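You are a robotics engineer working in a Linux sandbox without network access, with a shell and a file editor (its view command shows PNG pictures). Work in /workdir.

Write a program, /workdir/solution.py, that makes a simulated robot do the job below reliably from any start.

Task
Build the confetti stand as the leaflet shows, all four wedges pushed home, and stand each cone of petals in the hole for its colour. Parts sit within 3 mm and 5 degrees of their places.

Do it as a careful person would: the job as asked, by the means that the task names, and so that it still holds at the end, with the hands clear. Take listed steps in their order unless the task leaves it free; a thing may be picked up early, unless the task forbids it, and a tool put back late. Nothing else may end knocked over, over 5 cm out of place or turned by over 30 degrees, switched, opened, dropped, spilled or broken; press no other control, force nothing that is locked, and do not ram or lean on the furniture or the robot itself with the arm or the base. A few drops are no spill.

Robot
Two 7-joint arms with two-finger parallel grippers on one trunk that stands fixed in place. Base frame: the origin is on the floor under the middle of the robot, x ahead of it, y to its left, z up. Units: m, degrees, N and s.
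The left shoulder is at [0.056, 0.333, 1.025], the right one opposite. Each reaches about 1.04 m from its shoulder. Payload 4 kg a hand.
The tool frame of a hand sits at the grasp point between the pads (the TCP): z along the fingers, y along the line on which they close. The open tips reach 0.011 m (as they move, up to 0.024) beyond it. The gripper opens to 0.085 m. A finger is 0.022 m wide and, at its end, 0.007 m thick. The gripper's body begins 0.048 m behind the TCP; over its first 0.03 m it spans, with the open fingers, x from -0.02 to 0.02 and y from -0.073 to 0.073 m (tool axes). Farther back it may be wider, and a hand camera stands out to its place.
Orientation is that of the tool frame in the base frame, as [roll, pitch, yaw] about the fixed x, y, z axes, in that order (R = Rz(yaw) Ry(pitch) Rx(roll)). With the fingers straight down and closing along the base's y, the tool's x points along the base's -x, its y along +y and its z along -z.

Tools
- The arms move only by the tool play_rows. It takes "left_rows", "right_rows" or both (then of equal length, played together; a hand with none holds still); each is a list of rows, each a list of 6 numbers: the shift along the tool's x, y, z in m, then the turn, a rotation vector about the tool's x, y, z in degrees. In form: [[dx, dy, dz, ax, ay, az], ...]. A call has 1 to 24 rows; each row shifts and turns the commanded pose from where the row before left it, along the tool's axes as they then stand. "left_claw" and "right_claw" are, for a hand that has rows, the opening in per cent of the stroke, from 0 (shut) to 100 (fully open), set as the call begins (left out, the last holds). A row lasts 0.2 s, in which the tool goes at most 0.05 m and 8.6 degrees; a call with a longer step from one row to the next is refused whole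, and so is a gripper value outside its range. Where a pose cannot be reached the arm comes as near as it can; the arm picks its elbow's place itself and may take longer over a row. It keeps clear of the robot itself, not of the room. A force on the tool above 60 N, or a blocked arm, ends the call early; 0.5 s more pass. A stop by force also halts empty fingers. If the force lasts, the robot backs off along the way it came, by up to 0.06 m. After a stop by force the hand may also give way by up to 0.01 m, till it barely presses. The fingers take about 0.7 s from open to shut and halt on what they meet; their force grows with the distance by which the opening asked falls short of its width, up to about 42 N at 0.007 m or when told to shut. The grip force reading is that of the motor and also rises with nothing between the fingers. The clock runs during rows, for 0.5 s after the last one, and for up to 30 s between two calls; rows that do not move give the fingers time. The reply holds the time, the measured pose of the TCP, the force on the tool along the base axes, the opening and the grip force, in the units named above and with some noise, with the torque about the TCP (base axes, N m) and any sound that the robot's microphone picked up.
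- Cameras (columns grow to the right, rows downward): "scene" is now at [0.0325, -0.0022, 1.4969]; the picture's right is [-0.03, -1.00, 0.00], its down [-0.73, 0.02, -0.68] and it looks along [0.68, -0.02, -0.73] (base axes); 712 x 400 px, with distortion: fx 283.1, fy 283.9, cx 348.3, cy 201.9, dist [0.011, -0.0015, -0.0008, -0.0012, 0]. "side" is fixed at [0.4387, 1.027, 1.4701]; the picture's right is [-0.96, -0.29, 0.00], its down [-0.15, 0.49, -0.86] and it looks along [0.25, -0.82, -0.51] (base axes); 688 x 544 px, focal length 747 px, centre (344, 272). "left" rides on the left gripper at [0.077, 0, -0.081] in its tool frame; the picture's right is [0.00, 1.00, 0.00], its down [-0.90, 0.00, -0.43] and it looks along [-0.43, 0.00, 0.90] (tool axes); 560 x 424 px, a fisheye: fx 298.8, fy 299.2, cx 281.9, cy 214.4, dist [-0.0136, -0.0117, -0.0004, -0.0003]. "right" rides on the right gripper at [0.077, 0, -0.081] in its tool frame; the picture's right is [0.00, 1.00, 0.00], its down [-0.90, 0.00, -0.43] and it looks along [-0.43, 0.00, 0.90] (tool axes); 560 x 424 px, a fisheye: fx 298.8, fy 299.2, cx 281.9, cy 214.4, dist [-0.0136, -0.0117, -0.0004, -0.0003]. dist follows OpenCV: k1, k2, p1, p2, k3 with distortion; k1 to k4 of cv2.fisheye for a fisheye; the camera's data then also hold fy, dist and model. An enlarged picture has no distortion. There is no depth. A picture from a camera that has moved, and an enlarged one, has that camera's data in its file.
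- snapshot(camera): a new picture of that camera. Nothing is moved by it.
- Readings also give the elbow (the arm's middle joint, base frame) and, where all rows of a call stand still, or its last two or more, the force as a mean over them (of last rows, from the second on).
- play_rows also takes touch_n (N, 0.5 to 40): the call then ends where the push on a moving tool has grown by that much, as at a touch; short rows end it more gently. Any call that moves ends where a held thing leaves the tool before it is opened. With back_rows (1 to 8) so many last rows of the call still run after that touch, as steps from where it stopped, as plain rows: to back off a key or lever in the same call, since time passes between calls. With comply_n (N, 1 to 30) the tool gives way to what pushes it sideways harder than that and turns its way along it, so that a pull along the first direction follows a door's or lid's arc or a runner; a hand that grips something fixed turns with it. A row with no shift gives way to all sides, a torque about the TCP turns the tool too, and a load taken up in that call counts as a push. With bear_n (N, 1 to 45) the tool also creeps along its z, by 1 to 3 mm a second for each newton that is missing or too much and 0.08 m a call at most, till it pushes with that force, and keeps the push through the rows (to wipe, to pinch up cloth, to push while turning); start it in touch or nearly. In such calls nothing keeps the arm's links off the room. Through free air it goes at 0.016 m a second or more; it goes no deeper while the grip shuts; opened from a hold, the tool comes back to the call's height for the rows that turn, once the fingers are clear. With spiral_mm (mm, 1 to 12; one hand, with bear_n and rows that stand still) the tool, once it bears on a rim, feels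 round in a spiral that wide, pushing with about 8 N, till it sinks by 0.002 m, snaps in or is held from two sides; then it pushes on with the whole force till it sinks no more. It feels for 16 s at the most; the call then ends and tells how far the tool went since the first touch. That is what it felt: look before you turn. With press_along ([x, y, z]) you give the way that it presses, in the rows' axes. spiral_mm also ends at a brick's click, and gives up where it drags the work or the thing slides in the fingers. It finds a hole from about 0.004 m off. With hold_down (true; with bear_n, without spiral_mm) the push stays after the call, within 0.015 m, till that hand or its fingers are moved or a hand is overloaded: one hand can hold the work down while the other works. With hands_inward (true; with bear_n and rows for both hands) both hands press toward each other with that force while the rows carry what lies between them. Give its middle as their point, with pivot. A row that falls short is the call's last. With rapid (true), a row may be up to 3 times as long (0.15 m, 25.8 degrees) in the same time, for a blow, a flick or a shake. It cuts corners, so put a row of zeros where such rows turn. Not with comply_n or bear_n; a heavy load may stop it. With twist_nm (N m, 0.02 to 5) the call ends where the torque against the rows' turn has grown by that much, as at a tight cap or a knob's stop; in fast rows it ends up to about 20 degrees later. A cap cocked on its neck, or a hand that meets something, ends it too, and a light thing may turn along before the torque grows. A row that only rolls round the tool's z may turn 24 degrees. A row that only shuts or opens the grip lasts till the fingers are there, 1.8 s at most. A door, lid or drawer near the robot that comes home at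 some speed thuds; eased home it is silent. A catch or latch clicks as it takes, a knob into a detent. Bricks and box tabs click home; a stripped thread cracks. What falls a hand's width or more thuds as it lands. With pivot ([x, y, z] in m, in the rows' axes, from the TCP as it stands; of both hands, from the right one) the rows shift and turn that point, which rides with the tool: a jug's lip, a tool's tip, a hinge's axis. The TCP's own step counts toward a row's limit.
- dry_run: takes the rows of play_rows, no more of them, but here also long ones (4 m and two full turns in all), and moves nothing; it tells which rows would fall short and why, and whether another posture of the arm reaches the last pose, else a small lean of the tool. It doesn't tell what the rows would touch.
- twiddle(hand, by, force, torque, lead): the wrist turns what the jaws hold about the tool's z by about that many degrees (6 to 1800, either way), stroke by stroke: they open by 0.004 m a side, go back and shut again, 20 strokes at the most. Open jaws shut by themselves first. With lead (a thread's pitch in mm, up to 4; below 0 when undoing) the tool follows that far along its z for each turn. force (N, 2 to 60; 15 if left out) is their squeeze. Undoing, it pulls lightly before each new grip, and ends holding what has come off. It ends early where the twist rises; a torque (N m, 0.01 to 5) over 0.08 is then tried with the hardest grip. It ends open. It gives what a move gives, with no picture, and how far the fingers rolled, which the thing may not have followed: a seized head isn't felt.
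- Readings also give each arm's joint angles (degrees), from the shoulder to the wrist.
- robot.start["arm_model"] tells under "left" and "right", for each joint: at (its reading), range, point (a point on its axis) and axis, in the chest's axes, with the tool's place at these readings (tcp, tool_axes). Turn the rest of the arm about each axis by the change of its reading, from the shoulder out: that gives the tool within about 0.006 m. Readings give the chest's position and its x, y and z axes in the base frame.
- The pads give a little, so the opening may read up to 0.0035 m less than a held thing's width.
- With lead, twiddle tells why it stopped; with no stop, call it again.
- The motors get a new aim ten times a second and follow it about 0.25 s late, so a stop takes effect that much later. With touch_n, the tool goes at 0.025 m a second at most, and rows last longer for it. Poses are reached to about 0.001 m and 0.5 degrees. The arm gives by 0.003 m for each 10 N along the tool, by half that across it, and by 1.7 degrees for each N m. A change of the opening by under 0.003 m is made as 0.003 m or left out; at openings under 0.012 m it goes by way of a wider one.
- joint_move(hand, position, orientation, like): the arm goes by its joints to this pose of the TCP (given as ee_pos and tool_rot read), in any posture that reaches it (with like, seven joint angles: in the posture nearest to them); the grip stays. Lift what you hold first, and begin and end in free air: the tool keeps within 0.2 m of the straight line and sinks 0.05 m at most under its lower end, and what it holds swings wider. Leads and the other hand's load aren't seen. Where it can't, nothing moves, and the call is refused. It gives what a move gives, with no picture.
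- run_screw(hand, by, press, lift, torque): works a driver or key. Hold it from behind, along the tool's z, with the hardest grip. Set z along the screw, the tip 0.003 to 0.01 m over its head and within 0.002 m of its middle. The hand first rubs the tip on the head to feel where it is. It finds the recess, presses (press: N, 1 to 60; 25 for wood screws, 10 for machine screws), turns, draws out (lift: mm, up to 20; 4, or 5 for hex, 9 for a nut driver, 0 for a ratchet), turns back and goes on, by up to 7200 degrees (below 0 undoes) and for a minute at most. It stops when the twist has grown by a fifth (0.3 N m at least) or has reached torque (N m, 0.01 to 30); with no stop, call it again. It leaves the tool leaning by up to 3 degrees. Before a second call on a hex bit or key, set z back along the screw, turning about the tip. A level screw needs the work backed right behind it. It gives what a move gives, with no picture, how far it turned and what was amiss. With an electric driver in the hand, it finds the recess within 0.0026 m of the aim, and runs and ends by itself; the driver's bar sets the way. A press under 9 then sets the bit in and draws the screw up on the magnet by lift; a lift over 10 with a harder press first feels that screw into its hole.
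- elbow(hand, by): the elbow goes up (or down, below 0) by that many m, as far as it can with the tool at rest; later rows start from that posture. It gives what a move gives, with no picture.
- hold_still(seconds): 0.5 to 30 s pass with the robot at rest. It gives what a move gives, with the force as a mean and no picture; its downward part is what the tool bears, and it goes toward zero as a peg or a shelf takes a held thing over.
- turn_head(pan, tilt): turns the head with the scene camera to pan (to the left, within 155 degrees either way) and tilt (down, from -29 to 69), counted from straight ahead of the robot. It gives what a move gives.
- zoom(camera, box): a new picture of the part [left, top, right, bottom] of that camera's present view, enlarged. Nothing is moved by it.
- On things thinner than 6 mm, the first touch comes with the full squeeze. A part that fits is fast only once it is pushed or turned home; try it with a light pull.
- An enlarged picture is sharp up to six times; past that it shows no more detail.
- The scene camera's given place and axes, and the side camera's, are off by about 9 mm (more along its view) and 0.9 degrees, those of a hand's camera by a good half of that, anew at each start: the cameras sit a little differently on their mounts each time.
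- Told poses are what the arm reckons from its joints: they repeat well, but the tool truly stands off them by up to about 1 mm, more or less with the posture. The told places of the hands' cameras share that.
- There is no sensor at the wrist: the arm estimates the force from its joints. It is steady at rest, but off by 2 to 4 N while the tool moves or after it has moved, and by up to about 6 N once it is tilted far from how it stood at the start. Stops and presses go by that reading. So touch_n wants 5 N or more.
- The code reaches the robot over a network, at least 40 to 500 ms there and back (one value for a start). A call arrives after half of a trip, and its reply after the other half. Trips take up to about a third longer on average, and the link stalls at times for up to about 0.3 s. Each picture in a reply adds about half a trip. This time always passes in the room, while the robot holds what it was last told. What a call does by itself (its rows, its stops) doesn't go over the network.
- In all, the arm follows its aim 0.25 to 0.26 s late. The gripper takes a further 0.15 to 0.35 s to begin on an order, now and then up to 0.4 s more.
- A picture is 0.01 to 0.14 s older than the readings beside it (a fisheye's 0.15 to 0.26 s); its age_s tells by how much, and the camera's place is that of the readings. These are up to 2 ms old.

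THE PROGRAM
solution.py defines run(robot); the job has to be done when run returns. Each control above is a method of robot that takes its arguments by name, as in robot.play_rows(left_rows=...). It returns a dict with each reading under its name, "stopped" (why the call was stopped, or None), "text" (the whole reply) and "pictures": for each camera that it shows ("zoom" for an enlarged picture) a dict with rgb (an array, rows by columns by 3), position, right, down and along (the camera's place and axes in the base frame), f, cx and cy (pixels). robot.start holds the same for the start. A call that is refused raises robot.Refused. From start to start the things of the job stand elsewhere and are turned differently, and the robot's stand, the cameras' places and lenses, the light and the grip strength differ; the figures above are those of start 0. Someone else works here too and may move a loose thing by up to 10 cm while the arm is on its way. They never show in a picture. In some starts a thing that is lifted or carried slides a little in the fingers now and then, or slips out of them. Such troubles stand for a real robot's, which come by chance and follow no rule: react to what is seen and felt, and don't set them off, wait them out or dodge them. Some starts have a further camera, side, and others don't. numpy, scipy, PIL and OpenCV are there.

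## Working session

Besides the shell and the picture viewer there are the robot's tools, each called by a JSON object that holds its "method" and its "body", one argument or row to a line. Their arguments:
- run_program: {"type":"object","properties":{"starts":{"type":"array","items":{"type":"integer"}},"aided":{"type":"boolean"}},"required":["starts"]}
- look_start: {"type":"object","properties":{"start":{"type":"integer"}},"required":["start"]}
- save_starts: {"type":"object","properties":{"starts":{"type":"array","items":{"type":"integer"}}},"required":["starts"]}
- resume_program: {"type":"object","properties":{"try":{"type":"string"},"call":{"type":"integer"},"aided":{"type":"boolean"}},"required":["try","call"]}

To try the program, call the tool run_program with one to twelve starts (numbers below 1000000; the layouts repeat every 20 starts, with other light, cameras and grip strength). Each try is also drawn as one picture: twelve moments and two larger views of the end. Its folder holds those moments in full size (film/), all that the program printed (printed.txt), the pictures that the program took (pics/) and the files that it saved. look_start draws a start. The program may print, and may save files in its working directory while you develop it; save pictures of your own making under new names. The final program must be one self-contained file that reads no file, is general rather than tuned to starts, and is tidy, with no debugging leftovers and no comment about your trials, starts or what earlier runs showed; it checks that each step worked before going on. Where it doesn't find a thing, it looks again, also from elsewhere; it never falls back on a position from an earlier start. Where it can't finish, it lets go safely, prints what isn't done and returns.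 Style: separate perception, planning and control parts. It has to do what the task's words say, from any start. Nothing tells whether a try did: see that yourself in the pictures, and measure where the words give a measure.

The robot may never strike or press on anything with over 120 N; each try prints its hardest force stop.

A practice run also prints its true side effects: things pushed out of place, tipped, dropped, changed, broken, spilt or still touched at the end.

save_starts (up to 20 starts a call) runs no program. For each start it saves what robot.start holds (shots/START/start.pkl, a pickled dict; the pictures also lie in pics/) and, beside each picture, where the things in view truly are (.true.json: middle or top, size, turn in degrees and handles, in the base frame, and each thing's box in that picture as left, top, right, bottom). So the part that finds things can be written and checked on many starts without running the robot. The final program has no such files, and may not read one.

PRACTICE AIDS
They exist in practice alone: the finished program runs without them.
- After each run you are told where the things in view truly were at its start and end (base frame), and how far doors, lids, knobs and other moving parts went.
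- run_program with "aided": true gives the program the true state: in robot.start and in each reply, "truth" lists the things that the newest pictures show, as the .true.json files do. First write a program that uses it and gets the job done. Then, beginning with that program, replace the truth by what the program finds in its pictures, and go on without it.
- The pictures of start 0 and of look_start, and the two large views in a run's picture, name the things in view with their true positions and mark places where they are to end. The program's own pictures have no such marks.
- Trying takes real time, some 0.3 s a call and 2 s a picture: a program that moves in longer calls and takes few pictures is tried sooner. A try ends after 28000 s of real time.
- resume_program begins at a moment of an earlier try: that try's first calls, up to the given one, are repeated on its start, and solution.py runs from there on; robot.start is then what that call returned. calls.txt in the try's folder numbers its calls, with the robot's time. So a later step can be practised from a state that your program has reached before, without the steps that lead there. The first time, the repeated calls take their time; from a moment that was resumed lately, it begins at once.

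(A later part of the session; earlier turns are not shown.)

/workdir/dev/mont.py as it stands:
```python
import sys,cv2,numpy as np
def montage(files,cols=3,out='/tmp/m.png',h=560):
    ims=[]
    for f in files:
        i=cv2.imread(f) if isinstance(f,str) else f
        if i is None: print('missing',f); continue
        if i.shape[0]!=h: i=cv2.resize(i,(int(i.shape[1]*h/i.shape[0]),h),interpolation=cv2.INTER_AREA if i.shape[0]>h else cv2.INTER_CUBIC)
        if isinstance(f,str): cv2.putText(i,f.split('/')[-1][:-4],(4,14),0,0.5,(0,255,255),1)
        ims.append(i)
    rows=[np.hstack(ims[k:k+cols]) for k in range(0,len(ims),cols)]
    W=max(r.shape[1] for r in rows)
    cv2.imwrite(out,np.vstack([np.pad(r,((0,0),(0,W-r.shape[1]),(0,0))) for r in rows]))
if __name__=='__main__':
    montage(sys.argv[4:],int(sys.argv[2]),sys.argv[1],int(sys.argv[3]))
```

```bash
cd /workdir; cat dev/p6_job.py
```

```text
# ======================================================================================
# Handling parts
# ======================================================================================

ENDS = {"left": 1, "right": -1}


def misplacement(thing, seat):
    """How far the thing's furthest corner is from where it belongs, along each axis of the seat."""
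    return np.abs(apply(inverse(seat) @ thing.T, thing.shape.corners) - thing.shape.corners).max(0)


def lose(thing, how):
    thing.lost_at = thing.middle
    return Mishap(f"the {thing.name} {how}")


class Hands:
    """Takes, passes, steers and puts down parts, each checked by sight and touch."""

    def __init__(self, bench):
        self.bench, self.machine, self.planner = bench, bench.machine, bench.machine.planner

    def holder(self):
        return next((arm for arm in self.machine.arms if arm.held is not None), None)

    def watch(self, arm, target):
        """Brings the other hand's camera to where it sees the target from the side; returns the cameras to use."""
        other = self.planner.other(arm)
        sign = -ENDS[other.name]
        choices = [(sign * heading, down, distance, sign * roll) for distance in (0.26, 0.34, 0.42)
                   for down in (30, 45, 60) for heading in (80, 60, 95) for roll in (45, 20)]
        T = self.planner.viewpoint(other, target, choices, [self.machine.eye("scene")[:3, 3]])
        if T is not None and self.machine.reach(other, T, rest=2):
            return ["scene", arm.name, other.name]
        self.machine.home(other)
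        return ["scene", arm.name]

    def take(self, arm, part, grip, lift=0.032):
        bench, machine = self.bench, self.machine
        machine.home(self.planner.other(arm))
        machine.travel(arm, grip.at(part.T, 1), rest=3, opening=grip.opening)
        region = np.vstack([part.corners, around(part.middle, 0.025)])
        if bench.measure(bench.views(["scene", arm.name], region), bench.present(part), arm)[part][0] < SEEN:
            raise lose(part, "is not where it was")
        machine.go(arm, grip.at(part.T, 0.6))
        try:
            self.close_on(arm, part, grip)
        except Mishap:
            part.lost_at = part.middle
            raise
        bench.regroup(part)
        part.origin = part.T
        machine.go(arm, shift(z=lift) @ arm.T, 0.008)

    def close_on(self, arm, part, grip):
        machine = self.machine
        machine.feel(arm, grip.at(part.T), 0.005)
        if apart(arm.T, grip.at(part.T))[0] > 0.003:
            raise Mishap(f"the fingers met something on the way to the {part.name}")
        machine.fingers(arm, grip.squeeze)
        if abs(arm.gap - grip.width) > (0.0035 if grip.squeeze == 0 else 0.002):
            machine.fingers(arm, grip.opening)
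            raise Mishap(f"the fingers did not close on the {part.name}")
        part.T = shift(*arm.T[:3, 1] * (arm.T[:3, 1] @ (arm.T - grip.at(part.T))[:3, 3])) @ part.T
        arm.hold(part, grip)

    def release(self, arm, opening=None):
        part, grip = arm.held, arm.way
        arm.let_go()
        self.machine.fingers(arm, opening or grip.opening)
        self.machine.go(arm, shift(*part.T[:3, :3] @ grip.way_out) @ arm.T, 0.012)

    def check_load(self, arm, views, things=(), slid=True):
        """Measures how the arm holds its part, and where the things are that the part is to meet."""
        part = arm.held
        support = self.bench.measure(views, [part, *things], slid=slid)
        if support.pop(part)[0] < SEEN:
            raise Mishap(f"the {part.name} is not in the hand as it was")
        if things and overall(support) < SEEN:
            raise Mishap("the stand is not where it was")

    def fetch(self, parts, uses, seat, spares=(), lift=0.032):
        """Gets one of the parts into a hand with one of the uses (arm, grip), if need be by way of the other hand."""
        if self.holder() is None:
            choice = self.planner.pick(parts, uses, seat) or self.planner.pick_to_pass(parts, uses, spares)
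            if choice is None:
                raise Mishap("the hands can't get at the part" if parts else "the part is not to be seen")
            arm, grip, part, part.T = choice
            self.take(arm, part, grip, lift)
        arm = self.holder()
        if spares and (arm, arm.way) not in uses:
            self.hand_over(arm, uses)
        return self.holder()

    def hand_over(self, giver, uses):
        bench, machine, part, taker = self.bench, self.machine, giver.held, self.planner.other(giver)
        machine.home(taker)
        for taking, turn, meeting in itertools.islice(self.planner.meetings(giver, giver.way, part, uses), 6):
            if machine.reach(giver, meeting @ inverse(giver.grip @ turn), rest=2):
                break
        else:
            raise Mishap(f"the hands can't meet over the {part.name}")
        part.T = part.T @ turn
        giver.hold(part, giver.way.turned(inverse(turn)))
        self.check_load(giver, bench.views(["scene", giver.name], surroundings([part], 0.02)))
        machine.go(giver, meeting @ inverse(giver.grip))
        machine.travel(taker, taking.at(part.T, 1), rest=3, opening=taking.opening)
        self.check_load(giver, bench.views(["scene", "left", "right"], part.corners))
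        machine.go(taker, taking.at(part.T, 0.6))
        self.close_on(taker, part, taking)
        self.release(giver)
        machine.home(giver)

    def line_up(self, arm, goal, cameras, spots, size, things, tolerance):
        """Steers the held part to goal() by sight till it is within the tolerance (mm) along each axis.

        The cameras look at the spots of the part, both where they are and where they are to be.
        """
        part = arm.held
        for attempt in range(5):
            regions = [np.vstack([around(apply(T, spot), size) for T in (part.T, goal())]) for spot in spots]
            self.check_load(arm, self.bench.views(cameras, *regions), things, slid=attempt == 0)
            if np.all(misplacement(part, goal()) < np.array(tolerance) * MM):
                return
            self.machine.go(arm, goal() @ inverse(arm.grip), 0.006, rest=2)

    def lower(self, arm, seat, stand):
        """Lowers the held plate into its seat and lets go. Returns the cameras that see it there.

        A plate that has gone in some way is never pulled back, as it might take the stand with it.
        """
        machine, part = self.machine, arm.held
        handling = HANDLING[part.name]

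        def over(height, aside=0.0):
            return shift(z=handling.depth + height) @ seat() @ shift(y=aside)

        machine.travel(arm, over(0.032) @ inverse(arm.grip), rest=2)
        cameras = self.watch(arm, apply(over(0.008), handling.joints[0 if arm.name == "left" else -1]))
        for aside in (0, 0.7 * MM, -0.7 * MM):
            self.line_up(arm, lambda: over(0.004), cameras, handling.joints, 0.045, stand, handling.tolerance)
            machine.go(arm, over(0.002, aside) @ inverse(arm.grip), 0.003)
            machine.feel(arm, over(-handling.depth + handling.short, aside) @ inverse(arm.grip), 0.003)
            if part.T[2, 3] - seat()[2, 3] < 0.45 * handling.depth:
                self.release(arm)
                return cameras
            machine.go(arm, shift(z=over(0.010)[2, 3] - part.T[2, 3]) @ arm.T, 0.005, rest=2)
        raise Mishap(f"the {part.name} did not go in")

    def set_down(self, arm, spot):
        """Lays the held part down at that pose."""
        part = arm.held
        self.machine.travel(arm, shift(z=0.1 if part.name == "cone" else 0.025) @ spot @ inverse(arm.grip))
        self.machine.feel(arm, shift(z=0.0015) @ spot @ inverse(arm.grip), 0.004, 8)
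        self.release(arm)
        part.T = spot

    def put_back(self, arm):
        """Lays the held part where it came from; where the hand can't, it lowers it till it rests on something."""
        part, carrier = arm.held, self.bench.named("carrier")[0]
        if self.planner.fit(arm, arm.way, part, part.origin) > -MM:
            return self.set_down(arm, part.origin)
        self.machine.reach(arm, shift(*(carrier.middle - part.middle)[:2]) @ arm.T)
        self.machine.feel(arm, shift(z=TABLE - part.corners[:, 2].min()) @ arm.T, 0.005, 8)
        self.release(arm)
        part.lost_at = part.middle

    def wedge_for(self, arm, grip, wedges):
        """One of the wedges that the arm can take with that grip. If there is none, one is laid out for it."""
        def handy(part, T, up):
            if up == UPRIGHT:
                return self.planner.fit(arm, grip, part, T)
            return max(self.planner.fit(self.machine.right, tipper, part, T) for tipper in wedge_grips_to_tip(up)[1])

        for _ in range(5):
            wedges = sorted((part for part in wedges if part.up in RESTS["wedge"]),
                            key=lambda part: RESTS["wedge"].index(part.up))
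            eases = [handy(part, part.T, UPRIGHT) if part.up == UPRIGHT else -1 for part in wedges]
            if max(eases, default=0) > 1.5 * MM:
                return wedges[np.argmax(eases)]
            move = next(filter(None, (self._wedge_move(part, wedges, handy) for part in wedges)), None)
            if move is None:
                break
            mover, part, taking, putting, spot = move
            self.take(mover, part, taking)
            mover.way = putting
            self.set_down(mover, spot)
        raise Mishap("the hands can't get at a wedge" if wedges else "no wedge is to be seen")

    def _wedge_move(self, part, wedges, handy):
        """An arm, grips and a spot on the empty carrier that leave the wedge nearer to upright, or handier."""
        planner, carrier = self.planner, self.bench.named("carrier")[0]
        others = [wedge.middle for wedge in wedges if wedge is not part]
        spots = [carrier.T @ shift(0.015, y, 0.006) for y in (-0.02, 0.05, -0.07)]
        spot = next((T for T in spots if all(np.linalg.norm(T[:3, 3] - other) > 0.06 for other in others)), spots[0])
        ways = [wedge_grips_to_tip(part.up)] * (part.up != UPRIGHT) + [(part.up, list(wedge_grips_from_above(part.up)))]
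        for up, grips in ways:
            lying = [spot @ pose(rot_z(yaw)) @ WEDGE.resting(up) for yaw in range(0, 360, 30)]
            lying = [(ease, T) for T in lying if (ease := handy(part, T, up)) > 0]
            for arm in self.machine.arms[::-1]:
                moves = []
                for grip in grips:
                    if (taking := planner.fit(arm, grip, part, part.T)) > 0:
                        putting = grip.leaving(35 * np.array(up))
                        moves += [(taking + ease + laying, (arm, part, grip, putting, T)) for ease, T in lying
                                  if (laying := planner.fit(arm, putting, part, shift(z=0.003) @ T)) > 0]
                if moves:
                    return max(moves, key=lambda move: move[0])[1]
        return None


# ======================================================================================
# The job
# ======================================================================================

class Job:
    """The steps of the leaflet, one after the other."""
    ATTEMPTS = 7
    STEPS = {"finding the kit": ("survey",),
             **{f"the {end} side": ("side", end) for end in ENDS},
             "the front rail": ("rail",),
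             **{f"the {tier} shelf": ("shelf", tier) for tier in ("upper", "lower")},
             **{f"the {tier} {end} wedge": ("wedge", tier, end)
                for end in ("right", "left") for tier in ("upper", "lower")},
             "the sign": ("sign",),
             **{f"cone {k + 1} from the right on the {tier} shelf": ("cone", tier, y)
                for tier in ("upper", "lower") for k, y in enumerate(HOLES[::-1])}}

    def __init__(self, robot):
        self.bench = Bench(robot)
        self.hands, self.machine, self.planner = Hands(self.bench), self.bench.machine, self.bench.machine.planner
        self.troubles = (Mishap, robot.Refused)
        self.pattern, self.colours = {}, {}          # the colour for each hole, and of each cone
        self.done = {}                               # for each step that is done, its part
        self.attempt = 0

    def run(self):
        for _ in range(2):
            if not all(self.step(title) for title in self.missing()) or self.inspect():
                break
        self.finish()
        print("Not done: " + ", ".join(self.missing()) if self.missing() else "The stand is built and filled.")

    def missing(self):
        return [title for title, step in self.STEPS.items() if step not in self.done]

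    def step(self, title):
        """Tries a step till it is done, with a fresh look after each mishap. Returns whether it is."""
        step = self.STEPS[title]
        for self.attempt in range(self.ATTEMPTS):
            try:
                if self.attempt:
                    self.recover()
                self.done[step] = getattr(self, step[0])(*step[1:])
                return True
            except self.troubles as trouble:
                print(f"{title}: {trouble}")
        return False

    def recover(self):
        machine, holder = self.machine, self.hands.holder()
        free = [arm for arm in machine.arms if arm is not holder]
        for arm in free:
            machine.withdraw(arm)
        for arm in free:
            machine.home(arm)
        if holder is not None and holder.held.name in ("wedge", "cone"):
            self.hands.put_back(holder)
            machine.home(holder)
        elif holder is not None:
            machine.stand_by(holder)
        if ("survey",) in self.done:
            self.bench.review()

    def finish(self):
        """Lets go of what is still held and takes both hands away."""
        for arm in self.machine.arms * 2:
            try:
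                if arm.held is not None:
                    self.hands.put_back(arm)
                self.machine.withdraw(arm)
                self.machine.home(arm)
            except self.troubles as trouble:
                print(f"leaving: {trouble}")

    # ---- looking round ----

    def survey(self):
        """Finds everything and reads the colours. Returns the base."""
        bench, machine = self.bench, self.machine
        bench.add([Thing("unseen", Shape([box((-300, 300), (-600, 600), (0, 220))], spacing=200), shift(0.8, 0, TABLE))])
        for arm in machine.arms:
            if not self.attempt:
                machine.unwind(arm)
        for arm in machine.arms:
            machine.home(arm)
        machine.face(*((0, 43), (3, 47), (-3, 40))[self.attempt % 3])
        bench.find_kit(45 if self.attempt < 3 else 180)
        bench.find_wedges(4)
        sign, leaflet, cones = bench.named("sign")[0], bench.named("leaflet")[0], bench.named("cone")
        face_sign(bench.views(["scene"], sign.corners), sign, bench.others([sign]))

        def read(cameras_for):
            for view in bench.views(cameras_for(leaflet.middle, (35, 50)), leaflet.corners):
                adjust([view], [leaflet], [Freedom([leaflet], (5, 5, 2, 0.3, 0.3, 2))], bench.things)
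                self.pattern = read_leaflet(view, leaflet, bench.others([leaflet]))
            for view in bench.views(cameras_for(cones[4].T[:3, 3], (80, 65)), surroundings(cones, 0)):
                self.colours = read_cones(view, cones)
            return self.pattern and self.colours and sorted(self.pattern.values()) == sorted(self.colours.values())

        if not read(lambda *_: ["scene"]) and not read(lambda target, downs: bench.hover(target, 0.38, downs)):
            raise Mishap("the cones' colours don't match the leaflet's")
        return bench.named("base")[0]

    def inspect(self):
        """Looks over the finished stand. A cone that is out of its hole is to be done again."""
        try:
            for arm in self.machine.arms:
                self.machine.home(arm)
        except self.troubles:
            return True
        stand = self.stand()
        support = self.bench.measure(self.bench.views(["scene"], surroundings(stand, 0.01)), stand)
        for step, part in list(self.done.items()):
            if step[0] == "cone" and support[part][0] < 0.3 and support[part][1] > 40:
                del self.done[step]
                part.lost_at = part.middle
        return not self.missing()

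    def stand(self):
        return self.bench.present(self.done["survey", ])

    def loose(self, name):
        return [thing for thing in self.bench.named(name) if thing not in self.done.values() and not thing.lost]

    def between_sides(self, x, z):
        """The level pose midway between the same spot (mm) of both sides."""
        left, right = (apply(self.done["side", end].T, np.array([x, 0, z]) * MM) for end in ENDS)
        return flat(*(left + right) / 2, np.degrees(np.arctan2(right[0] - left[0], left[1] - right[1])))

    def settle(self, part, seat, cameras):
        """Checks that a part that has been let go sits in its seat, from now on with the stand. Returns the part."""
        part.T = seat
        self.bench.regroup(part, self.done["survey", ])
        views = self.bench.views(cameras, np.vstack([part.corners, around(part.middle, 0.03)]))
        share = self.bench.measure(views, self.stand(), free=[part])[part][0]
        off = apart(part.T, seat)[0] if part.name == "cone" else misplacement(part, seat).max()
        if share < SEEN or off > 0.003:
            raise lose(part, "does not sit in its place")
        return part

    # ---- the plates ----

    def plate(self, name, seat, order):
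        handling = HANDLING[name]
        uses = [(getattr(self.machine, hand), grip) for hand, grip in handling.uses]
        arm = self.hands.fetch(sorted(self.loose(name), key=order), uses, seat(), handling.spares)
        part, cameras = arm.held, self.hands.lower(arm, seat, self.stand())
        return self.settle(part, seat(), cameras)

    def side(self, end):
        base = self.done["survey", ]
        return self.plate("side", lambda: base.T @ shift(y=ENDS[end] * SPAN * MM), lambda side: -side.middle[1])

    def rail(self):
        return self.plate("rail", lambda: self.between_sides(RAIL_NOTCH[0], RAIL_NOTCH[1] - BOARD_NOTCH_DEPTH), id)

    def shelf(self, tier):
        x, shoulder = TIERS[tier]
        return self.plate("shelf", lambda: shift(z=(SHELF_THICKNESS - TAB_HEIGHT) * MM)
                          @ self.between_sides(x, shoulder + TAB_HEIGHT), lambda shelf: shelf.middle[0])

    def sign(self):
        return self.plate("sign", lambda: self.between_sides(SIGN_NOTCH[0], SIGN_NOTCH[1] - BOARD_NOTCH_DEPTH), id)

    # ---- the wedges ----

    def wedge(self, tier, end):
        arm, side = getattr(self.machine, end), self.done["side", end]
        (x, shoulder), heading = TIERS[tier], 0 if end == "right" else 180

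        def seat():
            return side.T @ flat(x * MM, ENDS[end] * 4.5 * MM, (shoulder + SHELF_THICKNESS) * MM, heading)

        def started(wedge):
            inside = inverse(seat()) @ wedge.T
            return np.all(np.abs(inside[:3, 3] - (0, -0.007, 0)) < (0.003, 0.011, 0.003)) and apart(inside, np.eye(4))[1] < 25

        part = next(filter(started, self.loose("wedge")), None)
        lean = next((lean for lean in (25, 35)
                     if self.planner.fit(arm, wedge_grip(heading, lean), part, shift(z=0.02) @ seat()) > 3 * MM), 45)
        cameras = ["scene", end]
        if part is None:
            grip = wedge_grip(heading, lean)
            part = self.hands.wedge_for(arm, grip, self.loose("wedge"))
            self.hands.take(arm, part, grip)
            cameras = self.start_wedge(arm, seat, [side, self.done["shelf", tier]])
        self.pinch_wedge(arm, part, seat(), wedge_grip(heading, lean, y=-1.4, width=21, opening=58))
        return self.settle(part, seat(), cameras)

    def start_wedge(self, arm, seat, things):
        """Puts the tip of the held wedge into its hole and lets go. Returns the cameras that see it there."""
        hands, machine, part = self.hands, self.machine, arm.held
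        machine.travel(arm, seat() @ shift(0, -0.028, 0.014) @ inverse(arm.grip), rest=2)
        cameras = hands.watch(arm, seat()[:3, 3])
        for _ in range(3):
            hands.line_up(arm, lambda: seat() @ shift(0, -0.021, 0.0015), cameras, [(0, 0.009, 0.004)], 0.032, things,
                          (0.9, 1.5, 1.2))
            machine.feel(arm, seat() @ shift(0, -0.0145, 0.001) @ inverse(arm.grip), 0.002, 8)
            if (inverse(seat()) @ part.T)[1, 3] > -0.0165:
                hands.release(arm, 0.016)
                return cameras
            machine.go(arm, seat() @ shift(0, -0.026, 0.005) @ inverse(arm.grip), 0.004, rest=2)
        raise Mishap("the wedge did not go into its hole")

    def pinch_wedge(self, arm, part, seat, pinch):
        """Pushes a wedge home by closing the fingers on its head and on the far side of the tab."""
        machine = self.machine
        machine.travel(arm, pinch.at(seat, 1), opening=pinch.opening)
        machine.feel(arm, pinch.at(seat), 0.005)
        if apart(arm.T, pinch.at(seat))[0] > 0.003:
            raise lose(part, "is in the way of the fingers")
        for opening in (0.048, 0.040, 0.032, 0.026, 0):
            machine.fingers(arm, opening)
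        machine.play(arm, [], rest=3)
        gap = arm.gap
        machine.fingers(arm, max(0.032, gap + 0.008))
        machine.go(arm, pinch.at(seat, 1), 0.012)
        if abs(gap - pinch.width) > 0.0012:
            raise lose(part, "did not go home")

    # ---- the cones ----

    def cone(self, tier, y):
        machine, arm, shelf = self.machine, self.machine.left, self.done["shelf", tier]

        def seat():
            return shelf.T @ shift(0, y * MM, CONE_PROUD * MM)

        cones = [cone for cone in self.loose("cone") if self.colours[cone] == self.pattern[tier, y]]
        seated = next((cone for cone in cones if apart(cone.T, seat())[0] < 0.004), None)
        if seated is not None:
            return self.settle(seated, seat(), ["scene"])
        uses = []
        for lean in (40, 30, 50, 60):
            grips = [cone_grip(heading, lean) for heading in (-40, -30, -50, -20, -60)]
            eases = np.round([self.planner.ease(arm, [grip.at(seat(), out) for out in (2.2, 1.4, 0.7, 0.3, 0)], 0.047)
                              for grip in grips], 4)
            uses.append((eases.max(), grips[eases.argmax()]))
        uses = [(arm, grip) for ease, grip in sorted(uses, key=lambda use: -use[0]) if ease > -2 * MM]
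        part = self.hands.fetch(cones, uses, seat(), lift=0.10).held
        machine.travel(arm, shift(z=0.10) @ seat() @ inverse(arm.grip), rest=2)
        region = np.vstack([part.corners, around(seat()[:3, 3], 0.04)])
        self.hands.check_load(arm, self.bench.views(["scene", "left"], region), [shelf])
        machine.go(arm, shift(z=0.09) @ seat() @ inverse(arm.grip))
        machine.go(arm, shift(z=0.001) @ seat() @ inverse(arm.grip), 0.008)
        self.hands.release(arm, 0.047)
        return self.settle(part, seat(), ["scene", "left"])


def run(robot):
    Job(robot).run()
```

```bash
cd /workdir; cat dev/dev_tail.py; cat dev/off.py; cat dev/lg
```

```text
# ================= development harness (not part of the final program) =================
import pickle, time, traceback, io, os
np.set_printoptions(suppress=True, precision=2, linewidth=200)
_T0 = time.time()
_log = open('log.txt', 'w'); _say = print
def print(*a, **k):
    k.pop('file', None); k['flush'] = True; _say(*a, file=_log, **k)
    if not str(a[0]).startswith((' ', '==')) or str(a[0]).startswith('== end'): _say(*[str(x)[-600:] for x in a])
def _six(T): return np.r_[T[:3, 3] * 1000, np.degrees(rotvec(T[:3, :3]))].round(1)
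class _Proxy:
    def __init__(s, robot, n=0):
        s.last = robot.start
        s._r, s.n, s.start, s.Refused, s.truth, s.t = robot, n, robot.start, robot.Refused, None, 0
    def __getattr__(s, name):
        f = getattr(s._r, name)
        def call(**k):
            s.n += 1
            try: r = f(**k)
            except s.Refused as e:
                s.n -= 1; print('  REFUSED', name, str(e)[:300]); raise
            if name == 'play_rows':
                with open('moves.pkl', 'ab') as o: pickle.dump((k, {a: b for a, b in s.last.items() if a.startswith(('left', 'right'))}, {a: b for a, b in r.items() if a.startswith(('left', 'right', 'stopped'))}), o)
            if 'left_ee_pos' in r: s.last = r
            if r.get('truth'): s.truth = r['truth']
            s.t = r.get('time', s.t)
            if name in ('play_rows', 'joint_move', 'hold_still') and VERBOSE:
                h = k.get('hand') or ('left' if 'left_rows' in k else 'right')
                extra = [l for l in r['text'].split('\n') if l and not l.startswith(('left_', 'right_', 'chest', 'head', 'time', 'left joints', 'right joints'))]
                opts = {a: (round(b, 1) if isinstance(b, float) else b) for a, b in k.items() if not a.endswith('rows') and name == 'play_rows'}
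                print(f"  #{s.n} t={r['time']:.0f} {name[:5]} {h[0]} n={len(k.get(h + '_rows', []))} {opts or ''} p={(np.array(r[h + '_ee_pos']) * 1000).round(1)} F={np.array(r[h + '_ft_force'])} M={np.array(r[h + '_wrist_torque'])} gap={r[h + '_finger_gap'] * 1000:.1f}/{r[h + '_gripper_force']} q={np.round(r[h + '_joint angles']).astype(int)}", (r['stopped'] or '')[:90], ' | '.join(e for e in extra if not e.startswith('stopped in'))[:200])
            return r
        return call
def _draw(v, things, scenery):
    im = v.rgb[:, :, ::-1].copy()
    im = np.clip(255 * (im / max(60., np.percentile(im, 98))) ** 0.7, 0, 255).astype(np.uint8)
    for t in things:
        for u in visible_edges(v, t, [*things, *scenery], 500)[1]:
            cv2.circle(im, tuple(np.round(u * 16).astype(int).tolist()), 7, (0, 255, 0), -1, cv2.LINE_AA, 4)
    return cv2.resize(im, (im.shape[1] * 400 // im.shape[0], 400), interpolation=cv2.INTER_AREA)
_measure = Bench.measure
def _measure_logged(self, views, things, *a, **k):
    n = self.machine.robot.n
    if DUMP: _dump((self, views, things, a, k), f'm{n:04d}.pkl')
    before = [t.T for t in things]
    s = _measure(self, views, things, *a, **k)
    print(f'  MEASURE #{n}', [v.camera[0] for v in views], *[f'{t.name}:{s[t][0]:.2f}/{s[t][1]}{_six(inverse(b) @ t.T) if apart(b, t.T)[0] > 4e-4 or apart(b, t.T)[1] > .3 else ""}' for t, b in zip(things, before) if s[t][1] and (t.name != 'cone' or len(things) < 4 or s[t][0] < .5 or apart(b, t.T)[0] > 1e-3)],
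          *[f'off{x.name[0]}{((x.T - x.told)[:3, 3] * 1000).round(1)}' for x in self.machine.arms])
    if views: cv2.imwrite(f'm{n:04d}.jpg', np.hstack([_draw(v, things, self.things) for v in views]), [cv2.IMWRITE_JPEG_QUALITY, 88])
    return s
Bench.measure = _measure_logged
_zoom = Machine.zoom
def _zoom_logged(self, *a, **k):
    v = _zoom(self, *a, **k)
    if DUMP and v is not None and self.robot.n < 60: pickle.dump(v.__dict__, open(f'v{self.robot.n:04d}.pkl', 'wb'))
    return v
Machine.zoom = _zoom_logged
_calibrate = calibrate
def calibrate(*a):
    m, s = _calibrate(*a); print('  calibrated', round(s, 2), {k: _six(v) for k, v in m.items()}, [_six(g[0].T) for g in a[1]]); return m, s
_misplacement = misplacement
def misplacement(thing, seat):
    m = _misplacement(thing, seat); print('  misplacement', thing.name, m * 1000, _six(inverse(seat) @ thing.T)); return m
def _shapes(): return {k: v for k, v in globals().items() if isinstance(v, Shape)}
def _grips(): return {f'grip:{n}:{i}': g for n, h in HANDLING.items() for i, g in enumerate([u[1] for u in h.uses] + h.spares)}
class _P(pickle.Pickler):
    def persistent_id(s, o):
        if isinstance(o, _Proxy): return 'robot'
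        if isinstance(o, Shape): return next((k for k, v in _shapes().items() if v is o), None)
        if isinstance(o, Grip): return next((k for k, v in _grips().items() if v is o), None)
        if isinstance(o, type) and o.__name__ == 'Refused': return 'refused'
        if isinstance(o, type) and globals().get(o.__name__) is o and o.__name__ in _OWN: return 'class:' + o.__name__
_OWN = [k for k, v in list(globals().items()) if isinstance(v, type) and v.__module__ == Thing.__module__]
def _dump(o, f):
    with open(f, 'wb') as h: _P(h).dump(o)
def _load(f, robot=None):
    class U(pickle.Unpickler):
        def persistent_load(s, k):
            if k == 'refused': return getattr(robot, 'Refused', KeyError)
            return robot if k == 'robot' else _grips()[k] if k.startswith('grip:') else globals()[k.replace('class:', '')]
    return U(open(f, 'rb')).load()
def _state(job):
    return ' '.join(f'{t.name}{"?" * t.lost}{_six(t.T).tolist()}' for t in job.bench.things)
def _truth(job):
    r = job.machine.robot
    if r.truth: pickle.dump((r.truth, [(t.name, t.T) for t in job.bench.things]), open(f'tr{r.n:04d}.pkl', 'wb'))
_step = Job.step
def _step_logged(self, title):
    r = self.machine.robot
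    print(f'== {title} at call {r.n} t={r.t:.0f} real={time.time() - _T0:.0f}', flush=True)
    _dump(self, f'ck{r.n:04d}.pkl'); _truth(self)
    if STOP and title.startswith(STOP): raise KeyboardInterrupt
    r.title = title
    return _step(self, title)
Job.step = _step_logged
def _traced(cls, name, say=lambda r: r):
    f = getattr(cls, name)
    def g(self, *a, **k):
        t = time.time(); r = f(self, *a, **k)
        print(f'  {name.upper()}', *[getattr(x[0] if isinstance(x, list) and x else x, 'name', '') for x in a], say(r), f'({time.time() - t:.0f}s)'); return r
    setattr(cls, name, g)
for _n in ('refind', 'seek', 'seek_wedge'): _traced(Bench, _n)
for _n in ('pick', 'pick_to_pass'): _traced(Planner, _n, lambda r: r and (r[0].name, _six(r[1].T), _six(r[3])))
_recover = Job.recover
def _recover_logged(self):
    r = self.machine.robot
    _dump(self, f'rc{r.n:04d}.pkl')
    before = {t: t.T for t in self.bench.things}
    _recover(self)
    print('  RECOVERED', *[f'{t.name}{"?" * t.lost}{_six(t.T)} moved {apart(b, t.T)[0] * 1000:.0f}' for t, b in before.items() if t.lost or apart(b, t.T)[0] > 0.002]); _truth(self)
Job.recover = _recover_logged
_fallen = locate_fallen
def locate_fallen(views, thing, starts, *a):
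    global _NF
    _NF += 1
    if DUMP: _dump((views, thing, starts, a), f'f{_NF:04d}.pkl')
    t = time.time(); s = _fallen(views, thing, starts, *a)
    print('  FALLEN', _NF, thing.name, round(s, 2), _six(thing.T), [v.camera for v in views], f'({time.time() - t:.0f}s)')
    if views: cv2.imwrite(f'f{_NF:04d}.jpg', np.hstack([_draw(v, [thing], []) for v in views]), [cv2.IMWRITE_JPEG_QUALITY, 88])
    return s
_NF = 0
def run(robot):
    if RESUME:
        p = _Proxy(robot, int(RESUME[-8:-4])); job = _load('/workdir/runs/' + RESUME, p)
        for a in job.machine.arms: a.read(robot.start)
    else:
        p = _Proxy(robot); job = Job(p)
    p.job = job
    try: (EXPERIMENT or Job.run)(job)
    except KeyboardInterrupt: pass
    except Exception as e: print(' ' + traceback.format_exc()); print('FAILED', repr(e))
    print('  STATE', _state(job)); _dump(job, f'end{p.n:04d}.pkl'); _truth(job)
    print(f'== end t={p.t:.0f} calls={p.n} real={time.time() - _T0:.0f} left: {len(job.missing())}')
"""offline: load the program's parts and saved views"""
import pickle,glob,json,sys,time,os,copy
for _f in sorted(glob.glob('/workdir/dev/p[0-9]*_*.py')): exec(compile(open(_f).read(),_f,'exec'))
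from mont import montage
np.set_printoptions(suppress=True,precision=3,linewidth=170)
def mkview(d):
    v=View.__new__(View); v.__dict__.update(d); v.cache={}; return v
def survey(f):
    o=pickle.load(open(f,'rb'))
    return {k:(mkview(v) if k not in('scene','truth') else v) for k,v in o.items()}
def draw(v,things,scale=1,scenery=(),limit=1500):
    im=cv2.resize(v.rgb[:,:,::-1],None,fx=scale,fy=scale,interpolation=cv2.INTER_CUBIC)
    for t in things:
        for u in visible_edges(v,t,[*things,*scenery],limit)[1]:
            cv2.circle(im,tuple(np.round(((u+0.5)*scale-0.5)*16).astype(int).tolist()),8,(0,255,0),-1,cv2.LINE_AA,4)
    return im
_mk=mkview
def mkview(d):
    v=_mk(d)
    if not hasattr(v,'told'): v.told=v.T.copy()
    v.explained=np.zeros(v.rgb.shape[:2],np.uint8)
    return v
def group(name):
    shape,h,yaw,parts=KIT[name]; T=flat(0,0,TABLE+h,yaw)
    return [Thing(name,shape,T)]+[Thing(n,s,T@p) for n,s,p in parts]
def six(T): return np.r_[T[:3,3]*1000,np.degrees(rotvec(T[:3,:3]))].round(2)
def calibrated(s,run='009'):
    o=survey(f'/workdir/runs/{run}_start{s}/survey.pkl'); m,Ts=pickle.load(open(f'/tmp/c{s}.pkl','rb')); G={}
    for k,v in o.items():
        if isinstance(v,View): v.T=v.told@m[v.camera]
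    for n in KIT:
        G[n]=group(n)
        if n in Ts: move_all(G[n],Ts[n]@inverse(G[n][0].T))
    return o,G
def ortho(v,T,lo,hi,res,axes='xy',val=0):
    a,b=['xyz'.index(k) for k in axes]; c=3-a-b
    U,W=np.meshgrid(np.arange(lo[0],hi[0],res if hi[0]>lo[0] else -res),np.arange(hi[1],lo[1],-res))
    P=np.zeros(U.shape+(3,)); P[...,a]=U;P[...,b]=W;P[...,c]=val
    uv=v.project(apply(T,P*MM)).astype(np.float32)
    return cv2.remap(v.rgb,uv,None,cv2.INTER_CUBIC)[:,:,::-1].copy()
def grid(im,lo,hi,res,step,lab=2):
    o=im.copy()
    for u in np.arange(np.ceil(lo[0]/step)*step,hi[0],step): x=int(round((u-lo[0])/res)); cv2.line(o,(x,0),(x,im.shape[0]),(255,255,0),1)
    for w in np.arange(np.ceil(lo[1]/step)*step,hi[1],step): y=int(round((hi[1]-w)/res)); cv2.line(o,(0,y),(im.shape[1],y),(255,255,0),1)
    o=cv2.addWeighted(o,0.25,im,0.75,0)
    for u in np.arange(np.ceil(lo[0]/step/lab)*step*lab,hi[0],step*lab): cv2.putText(o,'%g'%u,(int((u-lo[0])/res)-8,12),0,0.4,(0,0,255),1)
    for w in np.arange(np.ceil(lo[1]/step/lab)*step*lab,hi[1],step*lab): cv2.putText(o,'%g'%w,(2,int((hi[1]-w)/res)+4),0,0.4,(0,0,255),1)
    return o
Thing.origin=Thing.lost_at=None
def load(f):
    class U(pickle.Unpickler):
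        def persistent_load(s,k):
            if k.startswith('grip:'):
                _,n,i=k.split(':'); h=HANDLING[n]; return ([u[1] for u in h.uses]+h.spares)[int(i)]
            return None if k=='robot' else KeyError if k=='refused' else globals()[k.replace('class:','')]
    return U(open(f if f.startswith('/') else '/workdir/runs/'+f,'rb')).load()
def put(arm,T,q=None):
    arm.told=arm.aim=T; arm.q=arm.chain.posture(T) if q is None else q; arm.set_offset(np.eye(4))
def deg(q): return np.degrees(q).round().astype(int)
View.explained=0
#!/bin/bash
# lg RUN [from] [to] [width] : compact log
sed -E 's/ M=\[[^]]*\]//; s/play_ //; s/ off[lr]\[[^]]*\]//g; s/ +/ /g; s/\[ /[/g; s/ \]/]/g; s/(left|right)_claw/claw/; s/stopped in row ([0-9]+) \((left|right) hand\)/STOP\1/; s/the force on the tool changed.*/touch/' /workdir/runs/$1/log.txt | awk -v a=${2:-0} -v b=${3:-99999} '{ if (match($0,/#[0-9]+/)) n=substr($0,RSTART+1,RLENGTH-1)+0; else if (match($0,/at call [0-9]+/)) n=substr($0,RSTART+8,RLENGTH-8)+0; if (n>=a && n<=b) print }' | cut -c1-${4:-190}
```

```bash
cd /workdir; grep -n -v '^  ' runs/021_start11/log.txt | cut -c1-200 | tail -30; ls runs/021_start11 | grep -v '^m0' | tr '\n' ' '
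```

```text
25:== the left side at call 40 t=91 real=179
47:== the right side at call 64 t=148 real=233
69:== the front rail at call 88 t=192 real=289
95:== the upper shelf at call 126 t=256 real=371
130:== the lower shelf at call 171 t=339 real=493
166:== the upper right wedge at call 217 t=430 real=619
197:== the lower right wedge at call 251 t=498 real=686
227:== the upper left wedge at call 284 t=554 real=746
238:the upper left wedge: the wedge slipped out of the fingers
294:== the lower left wedge at call 355 t=702 real=891
346:== the sign at call 412 t=816 real=1002
357:the sign: the sign slipped out of the fingers
406:== cone 1 from the right on the upper shelf at call 481 t=943 real=1144
424:== cone 2 from the right on the upper shelf at call 500 t=990 real=1189
439:== cone 3 from the right on the upper shelf at call 516 t=1026 real=1224
454:== cone 4 from the right on the upper shelf at call 532 t=1062 real=1261
469:== cone 5 from the right on the upper shelf at call 548 t=1098 real=1300
484:== cone 1 from the right on the lower shelf at call 564 t=1132 real=1335
499:== cone 2 from the right on the lower shelf at call 580 t=1167 real=1367
514:== cone 3 from the right on the lower shelf at call 596 t=1202 real=1400
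530:== cone 4 from the right on the lower shelf at call 613 t=1239 real=1438
545:cone 4 from the right on the lower shelf: the cone does not sit in its place
562:cone 4 from the right on the lower shelf: the part is not to be seen
578:cone 4 from the right on the lower shelf: the hands can't get at the part
590:cone 4 from the right on the lower shelf: the hands can't get at the part
601:cone 4 from the right on the lower shelf: the hands can't get at the part
612:cone 4 from the right on the lower shelf: the hands can't get at the part
623:cone 4 from the right on the lower shelf: the hands can't get at the part
624:Not done: cone 4 from the right on the lower shelf, cone 5 from the right on the lower shelf
626:== end t=1381 calls=683 real=1695 left: 2
calls.txt ck0000.pkl ck0040.pkl ck0064.pkl ck0088.pkl ck0126.pkl ck0171.pkl ck0217.pkl ck0251.pkl ck0284.pkl ck0355.pkl ck0412.pkl ck0481.pkl ck0500.pkl ck0516.pkl ck0532.pkl ck0548.pkl ck0564.pkl ck0580.pkl ck0596.pkl ck0613.pkl end0683.pkl f0001.jpg f0001.pkl f0002.jpg f0002.pkl f0003.jpg f0003.pkl f0004.jpg f0004.pkl f0005.jpg f0005.pkl f0006.jpg f0006.pkl film film.png log.txt moves.pkl pics printed.txt rc0295.pkl rc0421.pkl rc0629.pkl rc0641.pkl rc0654.pkl rc0662.pkl rc0669.pkl rc0676.pkl solution.py tr0040.pkl tr0064.pkl tr0088.pkl tr0126.pkl tr0171.pkl tr0217.pkl tr0251.pkl tr0284.pkl tr0309.pkl tr0355.pkl tr0412.pkl tr0435.pkl tr0481.pkl tr0500.pkl tr0516.pkl tr0532.pkl tr0548.pkl tr0564.pkl tr0580.pkl tr0596.pkl tr0613.pkl tr0641.pkl tr0654.pkl tr0662.pkl tr0669.pkl tr0676.pkl tr0683.pkl v0011.pkl v0012.pkl v0014.pkl v0016.pkl v0018.pkl v0022.pkl v0024.pkl v0026.pkl v0029.pkl v0030.pkl v0031.pkl v0032.pkl v0033.pkl v0034.pkl v0035.pkl v0036.pkl v0037.pkl v0038.pkl v0039.pkl v0040.pkl v0042.pkl v0043.pkl v0050.pkl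 v0051.pkl v0052.pkl v0054.pkl v0055.pkl v0056.pkl 
```

```bash
cd /workdir; grep -n -v '^  ' runs/021_start15/log.txt | cut -c1-200 | tail -8
```

```text
429:== cone 2 from the right on the lower shelf at call 511 t=829 real=1074
444:== cone 3 from the right on the lower shelf at call 527 t=857 real=1105
460:== cone 4 from the right on the lower shelf at call 544 t=888 real=1140
475:== cone 5 from the right on the lower shelf at call 560 t=916 real=1172
490:cone 5 from the right on the lower shelf: the cone does not sit in its place
505:cone 5 from the right on the lower shelf: the cone does not sit in its place
534:The stand is built and filled.
536:== end t=1036 calls=622 real=1308 left: 0
```

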